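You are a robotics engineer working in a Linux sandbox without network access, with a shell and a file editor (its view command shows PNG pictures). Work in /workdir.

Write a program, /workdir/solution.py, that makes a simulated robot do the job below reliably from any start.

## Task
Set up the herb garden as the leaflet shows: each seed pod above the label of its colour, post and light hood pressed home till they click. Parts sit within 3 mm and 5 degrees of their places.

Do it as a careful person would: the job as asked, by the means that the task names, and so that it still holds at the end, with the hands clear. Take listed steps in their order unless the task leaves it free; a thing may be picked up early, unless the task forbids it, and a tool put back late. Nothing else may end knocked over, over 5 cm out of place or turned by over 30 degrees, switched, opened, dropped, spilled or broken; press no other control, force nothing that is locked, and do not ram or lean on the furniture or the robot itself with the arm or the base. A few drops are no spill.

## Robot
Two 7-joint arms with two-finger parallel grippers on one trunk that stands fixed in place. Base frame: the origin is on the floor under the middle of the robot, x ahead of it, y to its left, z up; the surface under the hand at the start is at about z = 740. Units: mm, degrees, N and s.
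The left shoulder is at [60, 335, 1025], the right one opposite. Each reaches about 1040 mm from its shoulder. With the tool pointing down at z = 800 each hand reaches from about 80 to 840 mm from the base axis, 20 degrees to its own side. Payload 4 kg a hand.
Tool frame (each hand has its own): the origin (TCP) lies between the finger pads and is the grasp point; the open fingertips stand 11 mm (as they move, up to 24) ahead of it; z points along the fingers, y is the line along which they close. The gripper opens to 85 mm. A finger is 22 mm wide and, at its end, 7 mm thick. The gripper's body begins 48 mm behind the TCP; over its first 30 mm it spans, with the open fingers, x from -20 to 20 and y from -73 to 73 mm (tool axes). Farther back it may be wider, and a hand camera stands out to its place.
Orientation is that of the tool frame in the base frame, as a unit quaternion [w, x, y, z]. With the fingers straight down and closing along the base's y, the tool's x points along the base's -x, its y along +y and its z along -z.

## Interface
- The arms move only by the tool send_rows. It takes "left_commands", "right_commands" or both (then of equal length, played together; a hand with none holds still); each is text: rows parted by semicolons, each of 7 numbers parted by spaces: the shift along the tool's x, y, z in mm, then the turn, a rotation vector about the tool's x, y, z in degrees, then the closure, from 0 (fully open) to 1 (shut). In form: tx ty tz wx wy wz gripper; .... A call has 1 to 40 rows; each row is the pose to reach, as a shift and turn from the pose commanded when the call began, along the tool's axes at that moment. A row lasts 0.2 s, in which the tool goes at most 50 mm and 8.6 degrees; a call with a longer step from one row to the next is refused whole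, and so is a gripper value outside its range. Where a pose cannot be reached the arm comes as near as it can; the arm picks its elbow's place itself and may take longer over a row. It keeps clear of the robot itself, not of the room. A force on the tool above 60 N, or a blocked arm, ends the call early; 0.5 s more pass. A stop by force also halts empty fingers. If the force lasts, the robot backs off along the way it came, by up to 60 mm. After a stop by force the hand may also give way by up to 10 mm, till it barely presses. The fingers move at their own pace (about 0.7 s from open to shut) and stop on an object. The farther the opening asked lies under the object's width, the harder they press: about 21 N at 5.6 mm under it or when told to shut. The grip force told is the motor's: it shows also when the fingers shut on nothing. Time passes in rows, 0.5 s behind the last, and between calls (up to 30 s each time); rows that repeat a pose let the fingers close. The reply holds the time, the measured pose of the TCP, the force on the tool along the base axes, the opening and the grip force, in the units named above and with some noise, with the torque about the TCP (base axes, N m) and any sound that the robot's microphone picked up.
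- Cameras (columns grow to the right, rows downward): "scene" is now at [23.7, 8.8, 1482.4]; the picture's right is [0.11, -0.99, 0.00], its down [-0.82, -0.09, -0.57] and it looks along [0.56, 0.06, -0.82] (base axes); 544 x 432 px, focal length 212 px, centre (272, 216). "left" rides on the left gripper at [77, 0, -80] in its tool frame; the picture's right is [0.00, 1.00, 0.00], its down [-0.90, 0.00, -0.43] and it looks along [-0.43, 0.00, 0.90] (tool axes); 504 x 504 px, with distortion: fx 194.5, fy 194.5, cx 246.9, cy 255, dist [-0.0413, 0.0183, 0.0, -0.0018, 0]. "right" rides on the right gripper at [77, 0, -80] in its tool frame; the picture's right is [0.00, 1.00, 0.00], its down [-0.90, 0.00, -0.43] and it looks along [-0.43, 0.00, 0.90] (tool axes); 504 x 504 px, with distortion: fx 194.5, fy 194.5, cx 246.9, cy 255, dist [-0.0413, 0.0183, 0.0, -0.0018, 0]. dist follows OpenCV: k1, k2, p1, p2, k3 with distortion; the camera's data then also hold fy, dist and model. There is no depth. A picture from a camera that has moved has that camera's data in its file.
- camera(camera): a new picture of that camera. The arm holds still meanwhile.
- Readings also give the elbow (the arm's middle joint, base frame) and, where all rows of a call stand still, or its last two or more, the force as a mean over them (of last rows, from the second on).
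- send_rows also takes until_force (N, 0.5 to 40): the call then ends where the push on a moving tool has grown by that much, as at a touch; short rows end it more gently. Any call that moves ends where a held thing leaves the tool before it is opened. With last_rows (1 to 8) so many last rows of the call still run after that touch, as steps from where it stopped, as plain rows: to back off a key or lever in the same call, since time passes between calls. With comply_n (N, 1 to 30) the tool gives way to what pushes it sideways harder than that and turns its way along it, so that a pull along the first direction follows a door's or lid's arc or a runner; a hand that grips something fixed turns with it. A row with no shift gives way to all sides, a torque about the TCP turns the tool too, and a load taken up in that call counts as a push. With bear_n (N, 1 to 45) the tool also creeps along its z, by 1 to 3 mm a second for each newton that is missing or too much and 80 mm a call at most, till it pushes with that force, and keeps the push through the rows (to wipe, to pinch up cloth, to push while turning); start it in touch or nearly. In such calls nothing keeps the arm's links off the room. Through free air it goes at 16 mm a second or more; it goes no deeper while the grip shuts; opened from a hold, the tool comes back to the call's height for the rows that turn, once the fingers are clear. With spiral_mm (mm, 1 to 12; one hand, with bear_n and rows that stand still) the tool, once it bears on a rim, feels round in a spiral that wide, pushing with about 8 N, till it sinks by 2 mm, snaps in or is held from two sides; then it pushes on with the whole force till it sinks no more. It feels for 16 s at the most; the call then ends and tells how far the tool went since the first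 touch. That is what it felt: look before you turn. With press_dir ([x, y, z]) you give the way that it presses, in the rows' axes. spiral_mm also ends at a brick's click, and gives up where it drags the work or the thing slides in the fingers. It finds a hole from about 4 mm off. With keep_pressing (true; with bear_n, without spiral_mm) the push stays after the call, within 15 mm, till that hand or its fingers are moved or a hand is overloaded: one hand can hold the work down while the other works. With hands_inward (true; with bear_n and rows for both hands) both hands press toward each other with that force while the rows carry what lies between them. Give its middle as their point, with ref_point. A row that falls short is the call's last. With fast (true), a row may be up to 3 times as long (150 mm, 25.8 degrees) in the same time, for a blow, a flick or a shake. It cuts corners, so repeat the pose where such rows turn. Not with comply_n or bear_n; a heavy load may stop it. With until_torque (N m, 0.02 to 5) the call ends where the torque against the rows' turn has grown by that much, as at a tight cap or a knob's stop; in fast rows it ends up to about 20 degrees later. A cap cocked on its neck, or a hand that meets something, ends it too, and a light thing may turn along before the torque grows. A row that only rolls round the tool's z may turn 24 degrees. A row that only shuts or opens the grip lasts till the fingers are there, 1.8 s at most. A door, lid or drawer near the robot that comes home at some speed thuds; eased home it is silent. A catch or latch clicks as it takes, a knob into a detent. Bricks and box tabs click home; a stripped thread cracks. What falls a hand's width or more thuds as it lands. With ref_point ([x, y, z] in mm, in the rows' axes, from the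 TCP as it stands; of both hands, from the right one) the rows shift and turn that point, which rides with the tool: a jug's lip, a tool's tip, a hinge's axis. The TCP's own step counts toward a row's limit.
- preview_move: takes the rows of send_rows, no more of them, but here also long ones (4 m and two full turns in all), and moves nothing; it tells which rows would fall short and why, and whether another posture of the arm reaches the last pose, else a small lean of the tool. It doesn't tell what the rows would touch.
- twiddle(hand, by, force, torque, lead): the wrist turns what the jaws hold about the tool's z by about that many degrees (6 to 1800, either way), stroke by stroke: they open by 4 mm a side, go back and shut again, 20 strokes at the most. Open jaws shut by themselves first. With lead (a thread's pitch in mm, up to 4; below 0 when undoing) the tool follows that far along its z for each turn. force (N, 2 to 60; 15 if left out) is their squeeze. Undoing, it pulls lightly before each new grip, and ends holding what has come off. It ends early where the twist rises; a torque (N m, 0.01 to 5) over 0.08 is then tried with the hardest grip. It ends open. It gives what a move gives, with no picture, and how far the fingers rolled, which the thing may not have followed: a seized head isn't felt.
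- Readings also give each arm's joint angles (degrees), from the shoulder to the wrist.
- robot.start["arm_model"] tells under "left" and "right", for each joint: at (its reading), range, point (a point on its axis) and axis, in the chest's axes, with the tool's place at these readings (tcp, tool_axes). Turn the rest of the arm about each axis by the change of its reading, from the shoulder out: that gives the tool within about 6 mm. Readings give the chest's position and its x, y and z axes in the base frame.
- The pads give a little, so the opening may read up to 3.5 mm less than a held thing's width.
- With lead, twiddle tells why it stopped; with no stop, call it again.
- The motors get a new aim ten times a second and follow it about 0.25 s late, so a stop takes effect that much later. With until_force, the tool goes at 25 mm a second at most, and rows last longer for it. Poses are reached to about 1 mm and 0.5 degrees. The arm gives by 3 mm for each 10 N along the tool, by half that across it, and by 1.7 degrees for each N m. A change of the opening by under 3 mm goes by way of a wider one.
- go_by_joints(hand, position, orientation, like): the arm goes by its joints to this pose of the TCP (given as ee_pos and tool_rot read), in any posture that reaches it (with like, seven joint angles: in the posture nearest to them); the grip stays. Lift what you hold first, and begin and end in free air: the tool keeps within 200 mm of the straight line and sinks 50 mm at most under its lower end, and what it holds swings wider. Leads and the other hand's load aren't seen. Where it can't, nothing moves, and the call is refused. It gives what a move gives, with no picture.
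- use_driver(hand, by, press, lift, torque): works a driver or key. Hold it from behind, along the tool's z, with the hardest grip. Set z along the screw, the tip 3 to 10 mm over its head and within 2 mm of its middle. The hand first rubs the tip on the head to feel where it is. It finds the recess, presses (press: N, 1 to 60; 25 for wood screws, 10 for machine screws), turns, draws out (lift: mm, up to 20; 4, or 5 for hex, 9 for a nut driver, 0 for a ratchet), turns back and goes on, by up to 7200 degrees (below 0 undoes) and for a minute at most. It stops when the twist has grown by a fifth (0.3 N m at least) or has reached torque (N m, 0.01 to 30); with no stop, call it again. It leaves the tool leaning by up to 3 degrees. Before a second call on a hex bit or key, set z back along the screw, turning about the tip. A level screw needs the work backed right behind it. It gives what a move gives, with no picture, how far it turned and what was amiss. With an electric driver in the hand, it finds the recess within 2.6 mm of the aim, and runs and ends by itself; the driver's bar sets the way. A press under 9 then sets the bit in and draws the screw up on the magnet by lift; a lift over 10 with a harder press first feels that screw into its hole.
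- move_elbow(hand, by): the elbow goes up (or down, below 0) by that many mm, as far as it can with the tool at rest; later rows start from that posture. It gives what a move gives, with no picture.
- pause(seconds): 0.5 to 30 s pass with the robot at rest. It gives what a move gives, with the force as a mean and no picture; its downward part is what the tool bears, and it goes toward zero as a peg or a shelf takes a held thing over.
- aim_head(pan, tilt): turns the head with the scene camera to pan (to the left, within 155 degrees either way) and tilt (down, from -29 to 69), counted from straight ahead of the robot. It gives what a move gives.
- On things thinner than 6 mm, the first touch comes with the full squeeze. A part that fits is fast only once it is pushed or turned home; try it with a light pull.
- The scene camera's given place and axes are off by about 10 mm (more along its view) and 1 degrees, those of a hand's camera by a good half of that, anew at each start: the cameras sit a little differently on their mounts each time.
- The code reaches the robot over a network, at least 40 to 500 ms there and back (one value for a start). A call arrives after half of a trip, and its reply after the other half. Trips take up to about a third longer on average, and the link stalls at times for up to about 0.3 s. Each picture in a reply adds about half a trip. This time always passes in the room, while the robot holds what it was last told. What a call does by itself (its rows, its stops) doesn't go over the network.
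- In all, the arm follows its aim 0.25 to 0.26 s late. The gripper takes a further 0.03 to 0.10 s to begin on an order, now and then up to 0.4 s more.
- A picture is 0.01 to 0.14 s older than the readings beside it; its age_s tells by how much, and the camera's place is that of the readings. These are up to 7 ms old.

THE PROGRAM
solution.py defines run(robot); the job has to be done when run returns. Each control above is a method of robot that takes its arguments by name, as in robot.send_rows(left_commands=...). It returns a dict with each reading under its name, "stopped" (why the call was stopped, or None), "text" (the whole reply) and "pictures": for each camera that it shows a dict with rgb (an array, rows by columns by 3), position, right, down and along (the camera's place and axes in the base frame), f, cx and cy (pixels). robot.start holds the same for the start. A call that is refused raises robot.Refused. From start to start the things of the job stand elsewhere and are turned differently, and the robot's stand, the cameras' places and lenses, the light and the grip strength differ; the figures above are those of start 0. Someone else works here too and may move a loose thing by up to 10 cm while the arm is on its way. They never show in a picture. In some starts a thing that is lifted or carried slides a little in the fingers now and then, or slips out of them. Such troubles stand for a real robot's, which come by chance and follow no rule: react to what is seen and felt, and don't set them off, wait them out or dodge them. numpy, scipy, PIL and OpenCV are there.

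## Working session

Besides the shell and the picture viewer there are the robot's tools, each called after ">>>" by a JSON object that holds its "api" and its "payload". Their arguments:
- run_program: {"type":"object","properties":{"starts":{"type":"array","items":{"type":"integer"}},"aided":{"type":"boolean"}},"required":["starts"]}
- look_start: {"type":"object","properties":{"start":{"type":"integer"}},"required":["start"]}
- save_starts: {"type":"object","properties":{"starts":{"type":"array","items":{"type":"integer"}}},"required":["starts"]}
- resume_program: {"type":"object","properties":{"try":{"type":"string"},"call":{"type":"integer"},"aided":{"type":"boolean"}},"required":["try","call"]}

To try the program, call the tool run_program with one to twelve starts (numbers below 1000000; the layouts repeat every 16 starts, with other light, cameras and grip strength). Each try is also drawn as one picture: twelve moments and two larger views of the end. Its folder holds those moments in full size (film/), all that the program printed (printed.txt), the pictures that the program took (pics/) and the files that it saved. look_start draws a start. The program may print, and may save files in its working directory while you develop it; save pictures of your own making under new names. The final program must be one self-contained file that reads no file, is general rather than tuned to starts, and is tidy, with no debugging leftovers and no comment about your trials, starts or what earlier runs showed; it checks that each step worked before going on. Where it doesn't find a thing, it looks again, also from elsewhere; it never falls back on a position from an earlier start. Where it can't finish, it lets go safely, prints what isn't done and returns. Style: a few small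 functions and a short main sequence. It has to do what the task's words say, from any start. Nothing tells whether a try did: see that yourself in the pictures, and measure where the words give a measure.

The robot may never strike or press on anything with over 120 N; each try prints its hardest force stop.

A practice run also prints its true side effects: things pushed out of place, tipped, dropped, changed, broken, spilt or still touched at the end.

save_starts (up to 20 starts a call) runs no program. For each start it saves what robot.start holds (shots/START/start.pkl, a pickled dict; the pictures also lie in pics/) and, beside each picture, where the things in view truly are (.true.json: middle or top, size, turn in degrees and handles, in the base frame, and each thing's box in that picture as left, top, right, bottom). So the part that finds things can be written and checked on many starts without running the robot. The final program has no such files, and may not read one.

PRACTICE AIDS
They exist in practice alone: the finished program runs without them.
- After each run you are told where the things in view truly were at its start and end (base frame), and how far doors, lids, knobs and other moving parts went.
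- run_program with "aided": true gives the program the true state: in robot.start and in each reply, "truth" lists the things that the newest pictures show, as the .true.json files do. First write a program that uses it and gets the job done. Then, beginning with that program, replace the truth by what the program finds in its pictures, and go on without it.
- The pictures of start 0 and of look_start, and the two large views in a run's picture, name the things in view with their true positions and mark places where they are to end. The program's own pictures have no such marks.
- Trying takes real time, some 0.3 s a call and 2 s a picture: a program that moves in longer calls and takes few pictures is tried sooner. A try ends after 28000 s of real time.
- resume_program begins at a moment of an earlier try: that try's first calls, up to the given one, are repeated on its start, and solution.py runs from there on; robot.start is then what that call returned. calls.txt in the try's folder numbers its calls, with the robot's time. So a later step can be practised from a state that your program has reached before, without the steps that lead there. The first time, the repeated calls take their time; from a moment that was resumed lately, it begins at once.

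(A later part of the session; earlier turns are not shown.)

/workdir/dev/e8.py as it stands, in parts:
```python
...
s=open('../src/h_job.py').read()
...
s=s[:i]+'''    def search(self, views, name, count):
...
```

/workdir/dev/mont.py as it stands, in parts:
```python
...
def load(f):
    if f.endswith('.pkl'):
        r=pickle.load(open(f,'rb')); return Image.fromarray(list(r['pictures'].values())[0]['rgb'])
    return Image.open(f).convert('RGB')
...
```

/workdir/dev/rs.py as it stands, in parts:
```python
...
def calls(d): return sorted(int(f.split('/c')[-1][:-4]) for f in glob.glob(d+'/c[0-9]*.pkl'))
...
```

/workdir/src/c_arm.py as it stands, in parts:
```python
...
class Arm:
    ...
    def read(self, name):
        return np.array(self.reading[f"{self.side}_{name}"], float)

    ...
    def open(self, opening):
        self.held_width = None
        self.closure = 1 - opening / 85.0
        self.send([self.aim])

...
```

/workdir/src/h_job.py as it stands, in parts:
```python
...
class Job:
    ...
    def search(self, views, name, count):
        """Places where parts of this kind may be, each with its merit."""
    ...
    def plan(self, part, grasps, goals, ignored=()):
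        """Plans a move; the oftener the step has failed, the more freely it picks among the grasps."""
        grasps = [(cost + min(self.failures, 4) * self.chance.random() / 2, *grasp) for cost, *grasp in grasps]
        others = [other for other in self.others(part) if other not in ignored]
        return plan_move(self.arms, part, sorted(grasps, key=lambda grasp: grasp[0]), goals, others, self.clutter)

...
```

View /workdir/dev/a.png

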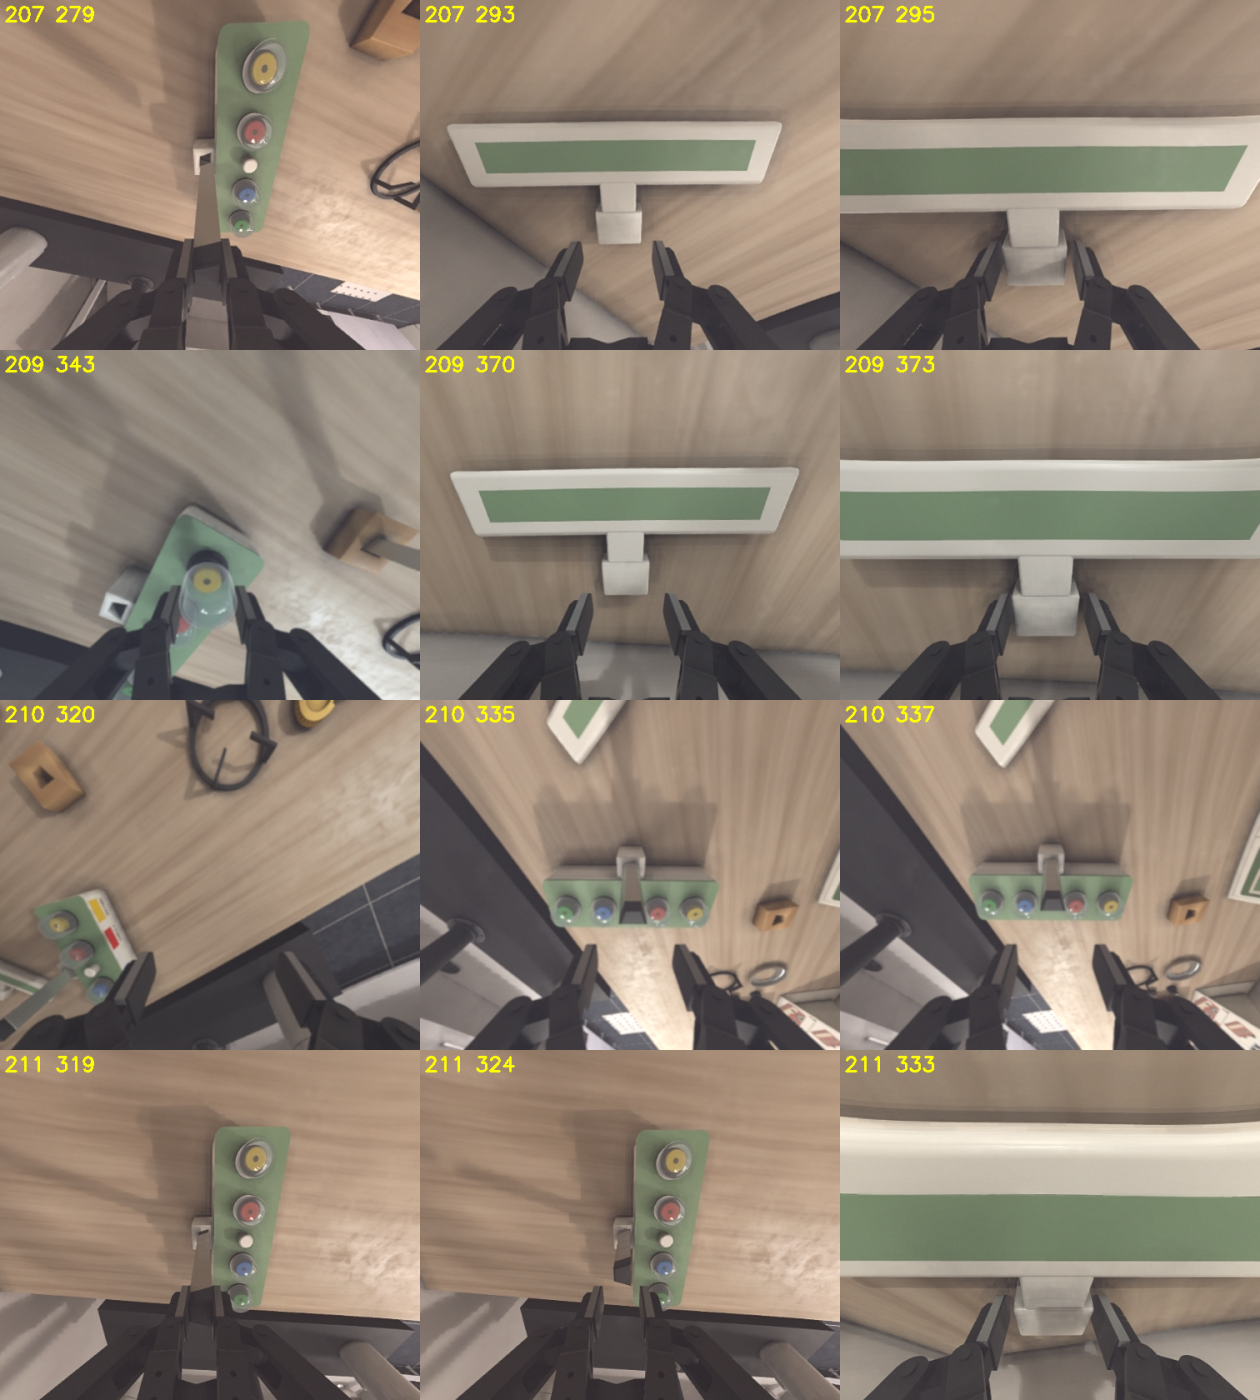

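```bash
cd /workdir/dev; cat > resv.py <<'E'
"""where the re-surveys of unaided runs begin; sheet of the last picture before each"""
import sys,glob,re,cv2,numpy as np
ims=[]
def tile(f,t):
    im=cv2.imread(f); im=np.clip(im*(135/np.median(im[:300])),0,255).astype(np.uint8)[:440]; cv2.putText(im,t,(5,30),0,1,(0,255,255),2); return cv2.resize(im,(336,293),interpolation=cv2.INTER_AREA)
for d in sys.argv[1:]:
    C=[l.split() for l in open(d+'/calls.txt') if l[0].isdigit()]; s=''.join({'camera':'c','go_by_joints':'j'}.get(c[3],'s') for c in C)
    F=[f for f in sorted(glob.glob(d+'/pics/*_[lr]*.png'),key=lambda f:int(f.split('/')[-1].split('_')[0])) if not f.split('/')[-1].startswith('000')]
    M=[m.start() for m in re.finditer(r'(j+s?c){4}[js]+(j+s?c){4}',s)]
    print(d[-3:],len(C),s.count('c'),len(F),[(m,C[m][1],s[m-14:m]) for m in M[1:]])
    for m in M[1:]:
        k=s[:m].count('c'); ims+=[tile(F[k-1],f'{d[-3:]} before {m}'),tile(F[k],'survey')]
while len(ims)%4: ims.append(ims[0]*0)
cv2.imwrite('a.png',np.vstack([np.hstack(ims[i:i+4]) for i in range(0,len(ims),4)]))
cv2.imwrite('b.png',np.hstack([tile(glob.glob(f'../runs/031_start209/pics/{n}_*.png')[0],str(n)) for n in (357,359,363,367)]))
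E
python3 resv.py ../runs/031_start2*
```

```text
200 318 115 115 [(161, '318.3', 'cssscsjscscsjs')]
201 342 125 125 [(187, '450.0', 'scsjscscscssjs'), (251, '597.0', 'scssscsjscscss')]
202 302 110 110 [(244, '499.3', 'ssscsjscscssss')]
203 295 108 108 [(273, '541.2', 'scssscscssscjs')]
204 303 111 111 [(261, '508.3', 'sscsjjscjscsjs')]
205 272 100 100 []
206 269 98 98 []
207 269 98 98 []
208 300 109 109 [(48, '132.3', 'scssscsjjscsjs')]
209 343 125 125 [(35, '107.6', 'scsjscscscssjs'), (122, '289.7', 'cscssscsjscsjs')]
210 316 114 114 [(273, '571.5', 'jjscjscscsssjs')]
211 302 111 111 [(115, '278.4', 'cssscsjscscsjs')]
```

View /workdir/dev/b.png

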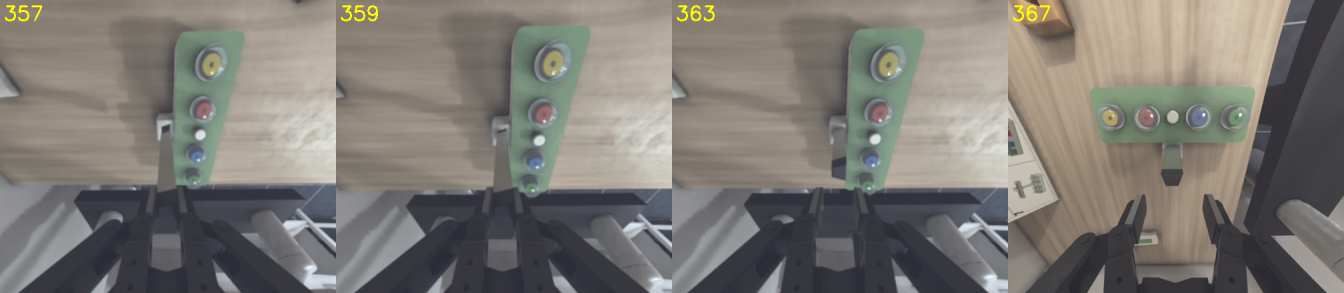

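View /workdir/dev/a.png

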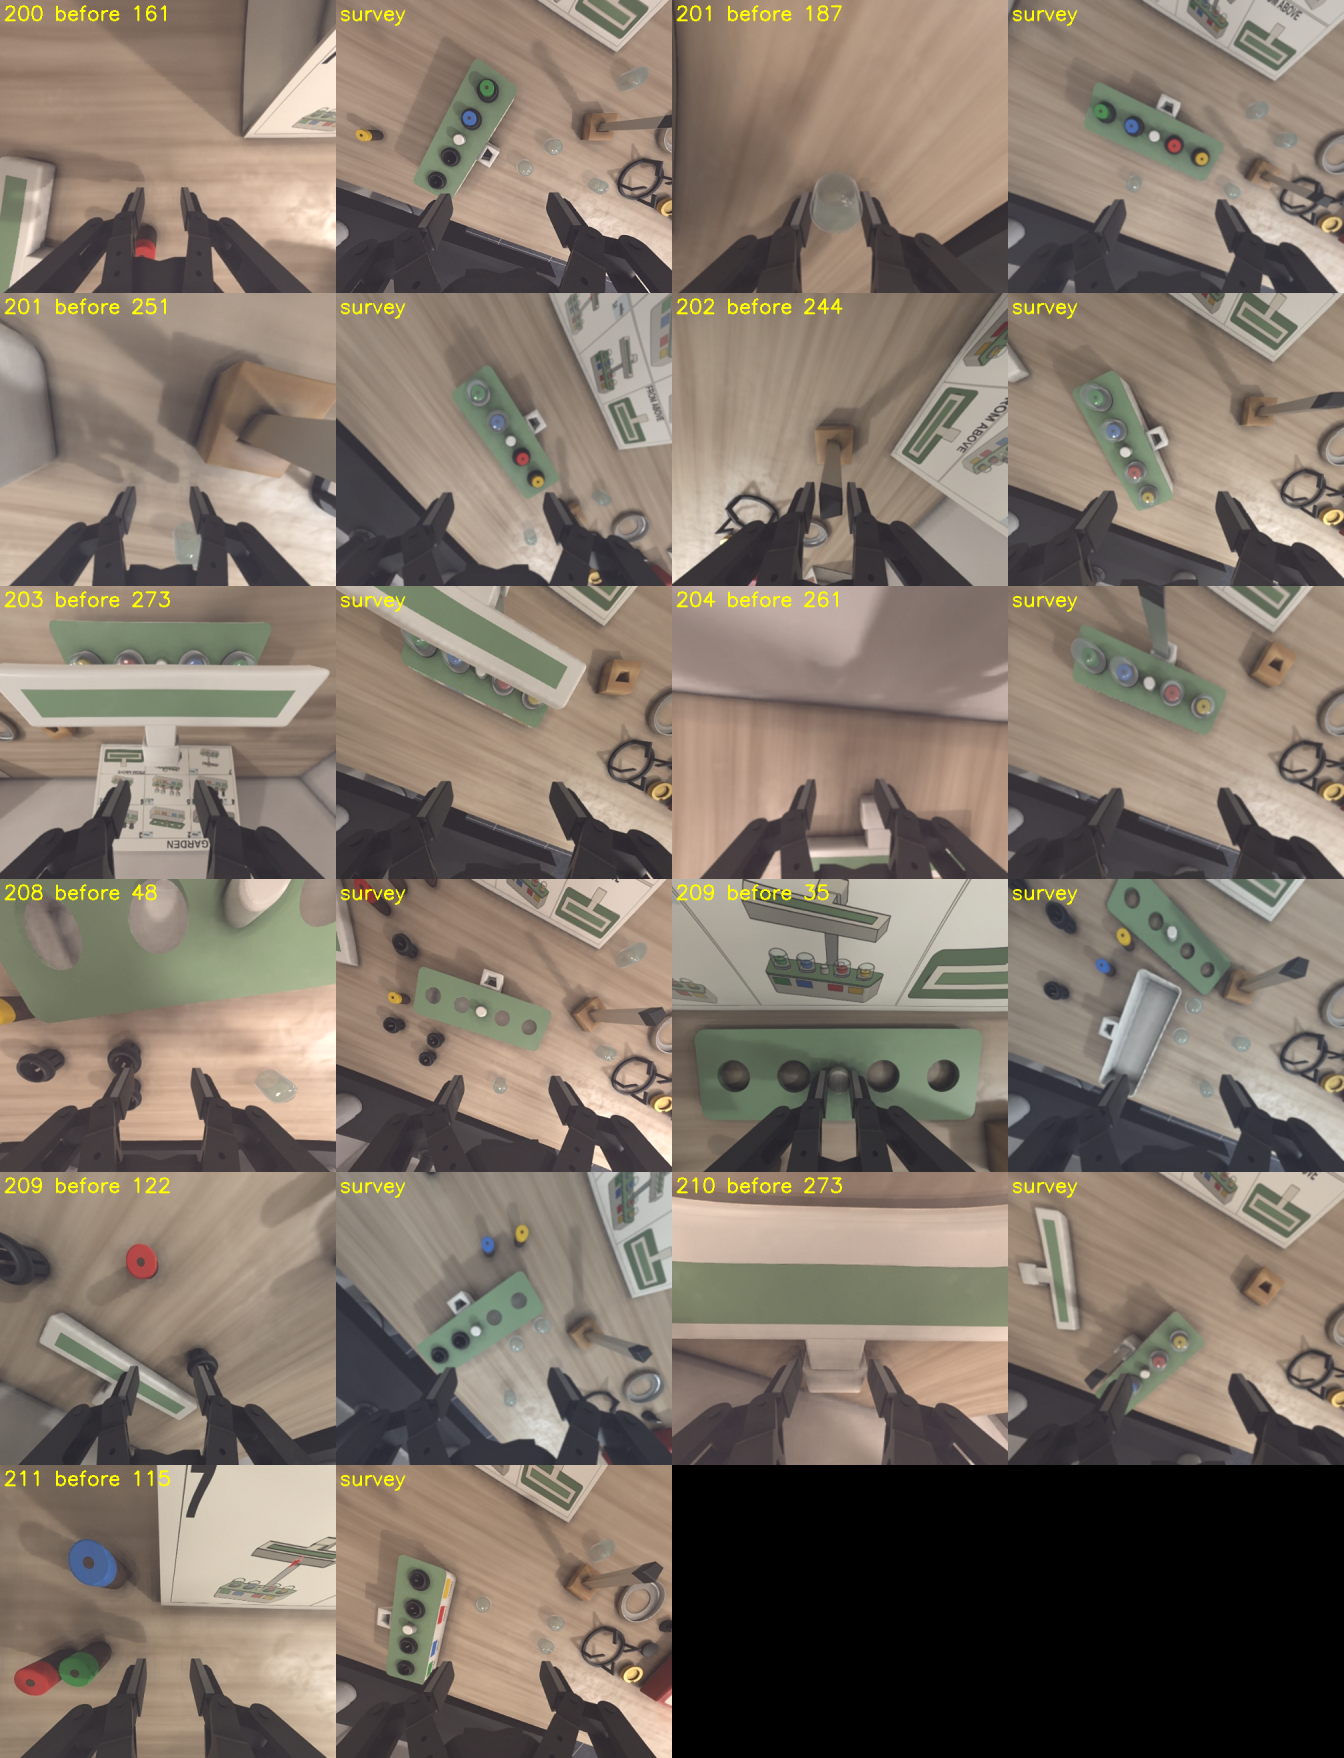

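```bash
cd /workdir; python3 - <<'E'
import glob,re
for f in sorted(glob.glob('runs/02[5-9]_*/log.txt')+glob.glob('runs/030_*/log.txt')):
    L=open(f).read().split('\n'); step=None; plan=''
    for i,l in enumerate(L):
        if l.startswith('STEP'): step=l.split("'")[1]
        if l.startswith('  plan'): plan=l
        if l.startswith('  pressed'):
            m=re.search(r'find_garden_again deck \[([\d.]+)\] d \[ *(\S+) +(\S+)',L[i+1])
            if m and (abs(float(m[2]))+abs(float(m[3]))>3.5 or float(m[1])<.6): print(f[5:17],int(f[14:17])%16,step,m[1],m[2],m[3],plan[6:70],L[i-1].strip(),l.strip())
E
```

```text
029_start154 10 hood 0.97 1.5 -2.3  1.75 left [536. 270.] [90. -0.] [-42.   0.] w 44 in 0.3 n 1 call 339 pressed 0.3 True
029_start183 7 hood 0.52 10.7 0.4  1.29 left [618. 310.] [72. 10.] [ 0. 10.] w 44 in 9.9 n 1 call 720 pressed 9.9 True
```

```bash
cd /workdir; awk '$1>=709' runs/029_start183/spy.txt | cut -c1-200; tail -12 runs/029_start183/log.txt | cut -c1-140; cd dev; python3 - <<'E'
import glob,cv2,numpy as np,pickle
def tile(im,t):
    im=np.clip(im*(135/np.median(im[:300])),0,255).astype(np.uint8)[:440].copy(); cv2.putText(im,t,(5,30),0,1,(0,255,255),2); return cv2.resize(im,(336,293),interpolation=cv2.INTER_AREA)
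F=[f for f in sorted(glob.glob('../runs/031_start203/pics/*_[lr]*.png'),key=lambda f:int(f.split('/')[-1].split('_')[0]))]
r1=[tile(cv2.imread(f),'203 '+f.split('/')[-1][:3]) for f in F[-14:-9]]
G=sorted(glob.glob('../runs/029_start183/c[0-9]*.pkl'))[-5:]
r2=[tile(list(pickle.load(open(f,'rb'))['pictures'].values())[0]['rgb'][...,::-1],'183 '+f[-7:-4]) for f in G]
cv2.imwrite('a.png',np.vstack([np.hstack(r1),np.hstack(r2)]))
E
```

```text
710 go_b by_joints 1585.8 left [638.1, 372.1, 1009.9] w 56.5 F [0.6, 0.5, 0.4] [1, 36, 0, 63, 10, 78, -74]  
711 send come_over 1588.2 left [637.8, 371.2, 815.3] w 56.5 F [0.6, 0.1, -0.2] [1, 47, 1, 80, 12, 50, -80]  
713 send pick 1591.5 left [637.4, 370.5, 766.1] w 56.5 F [-0.1, -0.4, 0.7] [2, 52, 2, 81, 12, 45, -81]  
715 send grip 1593.3 left [637.3, 370.6, 766.6] w 43.8 F [-0.8, 0.1, 0.4] [2, 52, 2, 81, 12, 45, -81]  
716 send carry 1601.2 left [613.2, -49.3, 999.8] w 43.8 F [0.0, -0.6, -2.1] [32, 49, -17, 42, 20, 82, -44]  
718 send insert 1602.5 left [614.1, -48.4, 974.9] w 43.8 F [-0.6, -0.1, -1.9] [31, 49, -17, 47, 20, 78, -45]  
720 send insert 1605.9 left [614.2, -48.4, 960.5] w 43.8 F [-0.7, 0.2, -8.8] [31, 49, -16, 49, 20, 75, -45] stopped in row 13 (left hand): the force on the tool changed by as muc ['heard: snap']
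721 send open 1607.6 left [614.3, -48.9, 961.9] w 56.6 F [0.6, 0.2, 0.3] [31, 49, -16, 49, 20, 75, -45]  
722 send let_go 1608.9 left [614.0, -47.9, 1021.0] w 56.6 F [-0.2, 0.0, 0.6] [32, 49, -16, 39, 19, 86, -42]  
724 go_b by_joints 1613.1 left [329.9, 399.8, 1029.4] w 56.6 F [0.1, 0.1, -0.6] [-12, -2, 2, 112, 0, 70, 14]  
STEP ('hood', 0, 0) call 705
    709 find_garden_again deck [0.96] d [ 0.4  0.6 -0. ] -0.0 err [-0.6  0.8 -0.   0.   0. ]
  plan 1.29 left [618. 310.] [72. 10.] [ 0. 10.] w 44
    712 follow hood [0.8] d [-0.5 -0.7 -0. ] -0.0 err [ 0.   0.2  0.  -0.5  0. ]
    714 follow hood [0.54] d [ 0.5 -0.8 -0. ] 0.3 err [ 0.3 -0.6  0.  -0.2  0. ]
   held err [-0.5 -0.5  4.2  0.3 -4.9]
   held err [-0.6  0.4  4.3  0.3 -4.9]
  in 9.9 n 1 call 720
  pressed 9.9 True
    723 find_garden_again deck [0.52] d [10.7  0.4  0. ] 1.7 err [-3.9  0.1  0.   1.7  0. ]
    723 shows_seated hood [0.63] d [ 2.1 -0.2 -1.4] -1.6 err [-1.1  0.9 -0.7  0.1  1.3]
END 724 1613.1 cpu 299
```

View /workdir/dev/a.png

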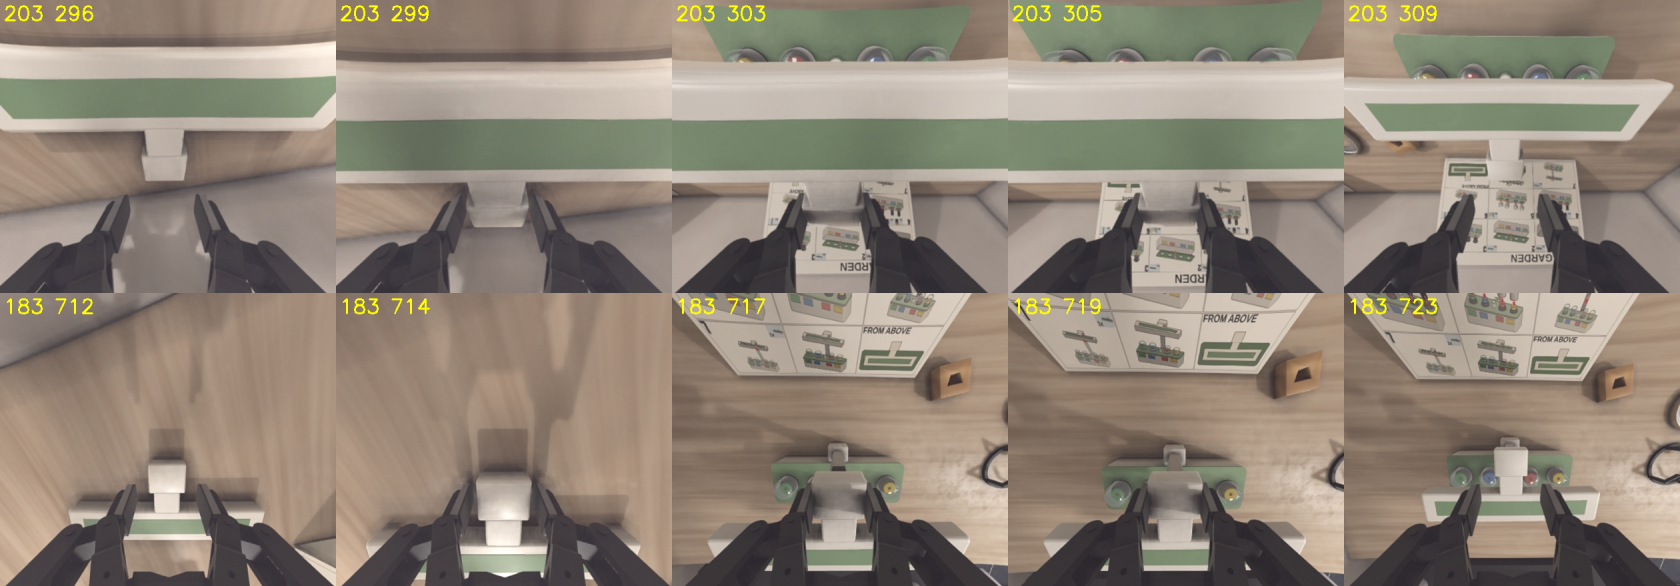

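>>> {"api": "run_program", "payload": {"starts": [212,213,214,215]}}

```text
start 212: the program ran to its end; ended at 539 s after 271 calls; force stops 0; side effects: none; picture: runs/032_start212/film.png
truly, at the start (base frame, mm): herb garden tank middle [430.0, 30.0, 775.0], turned -68.0 degrees; planting deck middle [718.0, 0.0, 755.0], turned -89.0 degrees; net pot middle [639.0, 251.0, 759.0], turned 27.0 degrees; green seed pod middle [723.0, 258.0, 763.0], turned -142.0 degrees; sprouting dome middle [483.0, -332.0, 758.0], turned 31.0 degrees; net pot middle [841.0, 288.0, 759.0], turned 71.0 degrees; blue seed pod middle [704.0, 311.0, 763.0], turned 53.0 degrees; sprouting dome middle [557.0, -212.0, 758.0], turned -86.0 degrees; net pot middle [520.0, 273.0, 759.0], turned 43.0 degrees; red seed pod middle [618.0, 9.0, 763.0], turned 45.0 degrees; sprouting dome middle [454.0, -206.0, 758.0], turned 143.0 degrees; net pot middle [425.0, 240.0, 759.0], turned 53.0 degrees; yellow seed pod middle [766.0, 348.0, 763.0], turned 71.0 degrees; sprouting dome middle [709.0, -307.0, 758.0], turned -166.0 degrees; lamp post middle [683.0, -221.0, 831.0], turned -113.0 degrees; grow light hood middle [572.0, 466.0, 752.0], turned -32.0 degrees
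truly, at the end (base frame, mm): herb garden tank middle [429.0, 29.0, 775.0], turned -68.0 degrees; planting deck middle [411.0, 21.0, 819.0], turned -68.0 degrees; net pot middle [429.0, -23.0, 806.0], turned 24.0 degrees; green seed pod middle [369.0, 123.0, 814.0], turned -168.0 degrees; sprouting dome middle [429.0, -23.0, 836.0], turned 71.0 degrees; net pot middle [453.0, -82.0, 806.0], turned 32.0 degrees; blue seed pod middle [394.0, 64.0, 814.0], turned 31.0 degrees; sprouting dome middle [394.0, 65.0, 836.0], turned -58.0 degrees; net pot middle [394.0, 64.0, 806.0], turned 36.0 degrees; red seed pod middle [430.0, -23.0, 814.0], turned 40.0 degrees; sprouting dome middle [369.0, 123.0, 836.0], turned 168.0 degrees; net pot middle [369.0, 124.0, 806.0], turned 30.0 degrees; yellow seed pod middle [453.0, -82.0, 814.0], turned 35.0 degrees; sprouting dome middle [452.0, -82.0, 836.0], turned -159.0 degrees; lamp post middle [475.0, 48.0, 855.0], turned -68.0 degrees; grow light hood middle [440.0, 33.0, 936.0], turned -68.0 degrees

start 213: the program ran to its end; ended at 619 s after 301 calls; force stops 0; side effects: none; picture: runs/032_start213/film.png
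truly, at the start (base frame, mm): herb garden tank middle [573.0, -5.0, 775.0], turned -89.0 degrees; planting deck middle [723.0, 0.0, 755.0], turned -90.0 degrees; net pot middle [444.0, 106.0, 759.0], turned 19.0 degrees; green seed pod middle [543.0, 222.0, 763.0], turned 124.0 degrees; sprouting dome middle [408.0, -158.0, 758.0], turned -111.0 degrees; net pot middle [365.0, 208.0, 759.0], turned -3.0 degrees; blue seed pod middle [657.0, 213.0, 763.0], turned -52.0 degrees; sprouting dome middle [798.0, -353.0, 758.0], turned -33.0 degrees; net pot middle [418.0, 35.0, 759.0], turned 61.0 degrees; red seed pod middle [841.0, 251.0, 763.0], turned 109.0 degrees; sprouting dome middle [396.0, -33.0, 758.0], turned -13.0 degrees; net pot middle [719.0, 287.0, 759.0], turned -94.0 degrees; yellow seed pod middle [740.0, 193.0, 763.0], turned 174.0 degrees; sprouting dome middle [467.0, -253.0, 758.0], turned 50.0 degrees; lamp post middle [693.0, -227.0, 831.0], turned -109.0 degrees; grow light hood middle [682.0, 479.0, 752.0], turned 29.0 degrees
truly, at the end (base frame, mm): herb garden tank middle [576.0, -5.0, 775.0], turned -88.0 degrees; planting deck middle [557.0, -5.0, 819.0], turned -88.0 degrees; net pot middle [553.0, 107.0, 806.0], turned 27.0 degrees; green seed pod middle [552.0, 106.0, 814.0], turned 110.0 degrees; sprouting dome middle [556.0, 41.0, 836.0], turned -95.0 degrees; net pot middle [560.0, -52.0, 806.0], turned -13.0 degrees; blue seed pod middle [556.0, 41.0, 814.0], turned -79.0 degrees; sprouting dome middle [561.0, -116.0, 836.0], turned 61.0 degrees; net pot middle [556.0, 42.0, 806.0], turned 44.0 degrees; red seed pod middle [560.0, -52.0, 814.0], turned 49.0 degrees; sprouting dome middle [552.0, 108.0, 836.0], turned -14.0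 degrees; net pot middle [562.0, -116.0, 806.0], turned -121.0 degrees; yellow seed pod middle [562.0, -117.0, 814.0], turned 100.0 degrees; sprouting dome middle [560.0, -52.0, 836.0], turned 69.0 degrees; lamp post middle [625.0, -3.0, 855.0], turned -88.0 degrees; grow light hood middle [588.0, -4.0, 936.0], turned -88.0 degrees

start 214: the program ran to its end; ended at 575 s after 273 calls; force stops 0; side effects: none; picture: runs/032_start214/film.png
truly, at the start (base frame, mm): herb garden tank middle [568.0, -20.0, 775.0], turned -91.0 degrees; planting deck middle [735.0, 80.0, 755.0], turned -90.0 degrees; net pot middle [807.0, 295.0, 759.0], turned -162.0 degrees; green seed pod middle [552.0, 270.0, 763.0], turned 138.0 degrees; sprouting dome middle [815.0, -329.0, 758.0], turned 118.0 degrees; net pot middle [452.0, 149.0, 759.0], turned -82.0 degrees; blue seed pod middle [551.0, 192.0, 763.0], turned 5.0 degrees; sprouting dome middle [451.0, -197.0, 758.0], turned -177.0 degrees; net pot middle [441.0, 43.0, 759.0], turned -149.0 degrees; red seed pod middle [650.0, 225.0, 763.0], turned 16.0 degrees; sprouting dome middle [393.0, -331.0, 758.0], turned 31.0 degrees; net pot middle [611.0, 353.0, 759.0], turned 64.0 degrees; yellow seed pod middle [681.0, 306.0, 763.0], turned 83.0 degrees; sprouting dome middle [429.0, -110.0, 758.0], turned 128.0 degrees; lamp post middle [654.0, -233.0, 831.0], turned -74.0 degrees; grow light hood middle [603.0, 472.0, 752.0], turned 9.0 degrees
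truly, at the end (base frame, mm): herb garden tank middle [568.0, -20.0, 775.0], turned -91.0 degrees; planting deck middle [549.0, -20.0, 819.0], turned -91.0 degrees; net pot middle [548.0, -131.0, 806.0], turned 139.0 degrees; green seed pod middle [551.0, 93.0, 814.0], turned 109.0 degrees; sprouting dome middle [547.0, -131.0, 836.0], turned 161.0 degrees; net pot middle [550.0, 27.0, 806.0], turned -104.0 degrees; blue seed pod middle [549.0, 27.0, 814.0], turned 18.0 degrees; sprouting dome middle [549.0, 27.0, 836.0], turned 169.0 degrees; net pot middle [551.0, 92.0, 806.0], turned -161.0 degrees; red seed pod middle [549.0, -66.0, 814.0], turned -2.0 degrees; sprouting dome middle [548.0, -67.0, 836.0], turned 48.0 degrees; net pot middle [549.0, -67.0, 806.0], turned 51.0 degrees; yellow seed pod middle [548.0, -131.0, 814.0], turned 51.0 degrees; sprouting dome middle [551.0, 93.0, 836.0], turned 94.0 degrees; lamp post middle [618.0, -21.0, 855.0], turned -91.0 degrees; grow light hood middle [580.0, -21.0, 936.0], turned -91.0 degrees

start 215: the program ran to its end; ended at 524 s after 268 calls; force stops 0; side effects: none; picture: runs/032_start215/film.png
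truly, at the start (base frame, mm): herb garden tank middle [566.0, -50.0, 775.0], turned -90.0 degrees; planting deck middle [710.0, -41.0, 755.0], turned -89.0 degrees; net pot middle [449.0, 132.0, 759.0], turned 169.0 degrees; green seed pod middle [667.0, 169.0, 763.0], turned -52.0 degrees; sprouting dome middle [440.0, -178.0, 758.0], turned -130.0 degrees; net pot middle [742.0, 223.0, 759.0], turned -104.0 degrees; blue seed pod middle [665.0, 281.0, 763.0], turned 116.0 degrees; sprouting dome middle [416.0, -43.0, 758.0], turned -171.0 degrees; net pot middle [388.0, 27.0, 759.0], turned 77.0 degrees; red seed pod middle [759.0, 295.0, 763.0], turned -178.0 degrees; sprouting dome middle [650.0, -341.0, 758.0], turned -145.0 degrees; net pot middle [413.0, 227.0, 759.0], turned -125.0 degrees; yellow seed pod middle [565.0, 282.0, 763.0], turned -27.0 degrees; sprouting dome middle [421.0, -308.0, 758.0], turned 2.0 degrees; lamp post middle [779.0, -305.0, 831.0], turned -77.0 degrees; grow light hood middle [637.0, 400.0, 752.0], turned -8.0 degrees
truly, at the end (base frame, mm): herb garden tank middle [577.0, -51.0, 775.0], turned -90.0 degrees; planting deck middle [559.0, -51.0, 819.0], turned -90.0 degrees; net pot middle [560.0, -4.0, 806.0], turned 158.0 degrees; green seed pod middle [560.0, 61.0, 814.0], turned -69.0 degrees; sprouting dome middle [560.0, -4.0, 836.0], turned -178.0 degrees; net pot middle [558.0, -163.0, 806.0], turned 179.0 degrees; blue seed pod middle [559.0, -4.0, 814.0], turned 86.0 degrees; sprouting dome middle [561.0, 60.0, 836.0], turned 175.0 degrees; net pot middle [560.0, 60.0, 806.0], turned 75.0 degrees; red seed pod middle [558.0, -99.0, 814.0], turned 171.0 degrees; sprouting dome middle [558.0, -163.0, 836.0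], turned -120.0 degrees; net pot middle [559.0, -99.0, 806.0], turned -122.0 degrees; yellow seed pod middle [559.0, -162.0, 814.0], turned -49.0 degrees; sprouting dome middle [559.0, -99.0, 836.0], turned 15.0 degrees; lamp post middle [627.0, -52.0, 855.0], turned -90.0 degrees; grow light hood middle [590.0, -52.0, 936.0], turned -90.0 degrees
```

```bash
cd /workdir/dev; python3 resv.py ../runs/032_start2*; python3 - <<'E'
import cv2,numpy as np
a=cv2.imread('a.png')[:,:672]; f=cv2.imread('../runs/032_start215/film.png'); print(f.shape)
f=f[int(f.shape[0]*.55):]; f=cv2.resize(f,(1200,int(f.shape[0]*1200/f.shape[1])),interpolation=cv2.INTER_AREA)
cv2.imwrite('a.png',np.vstack([np.pad(a,((0,0),(0,1200-672),(0,0))),f]))
E
cd ..; cmp solution.py runs/032_start215/solution.py && cmp solution.py runs/031_start200/solution.py && echo "final file = the one tried"
```

```text
212 271 99 99 []
213 301 110 110 [(48, '126.9', 'scssscsjjscsjs')]
214 273 100 100 []
215 268 98 98 []
(1000, 1280, 3)
final file = the one tried
```

View /workdir/dev/a.png

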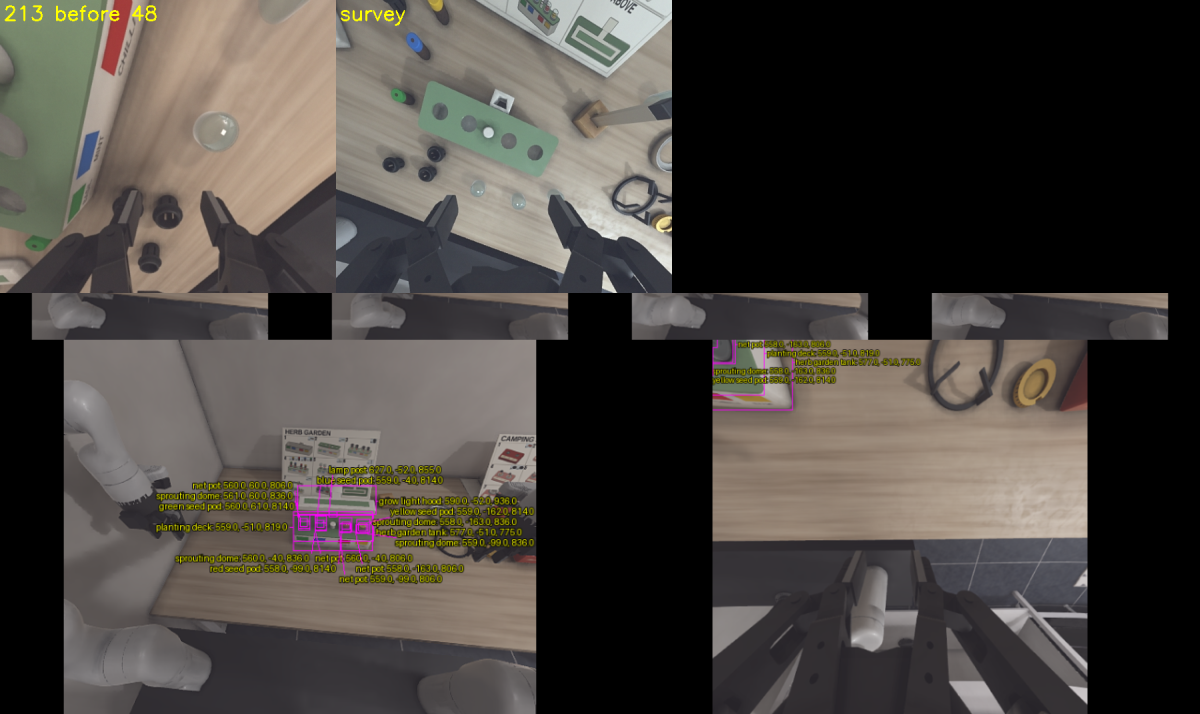

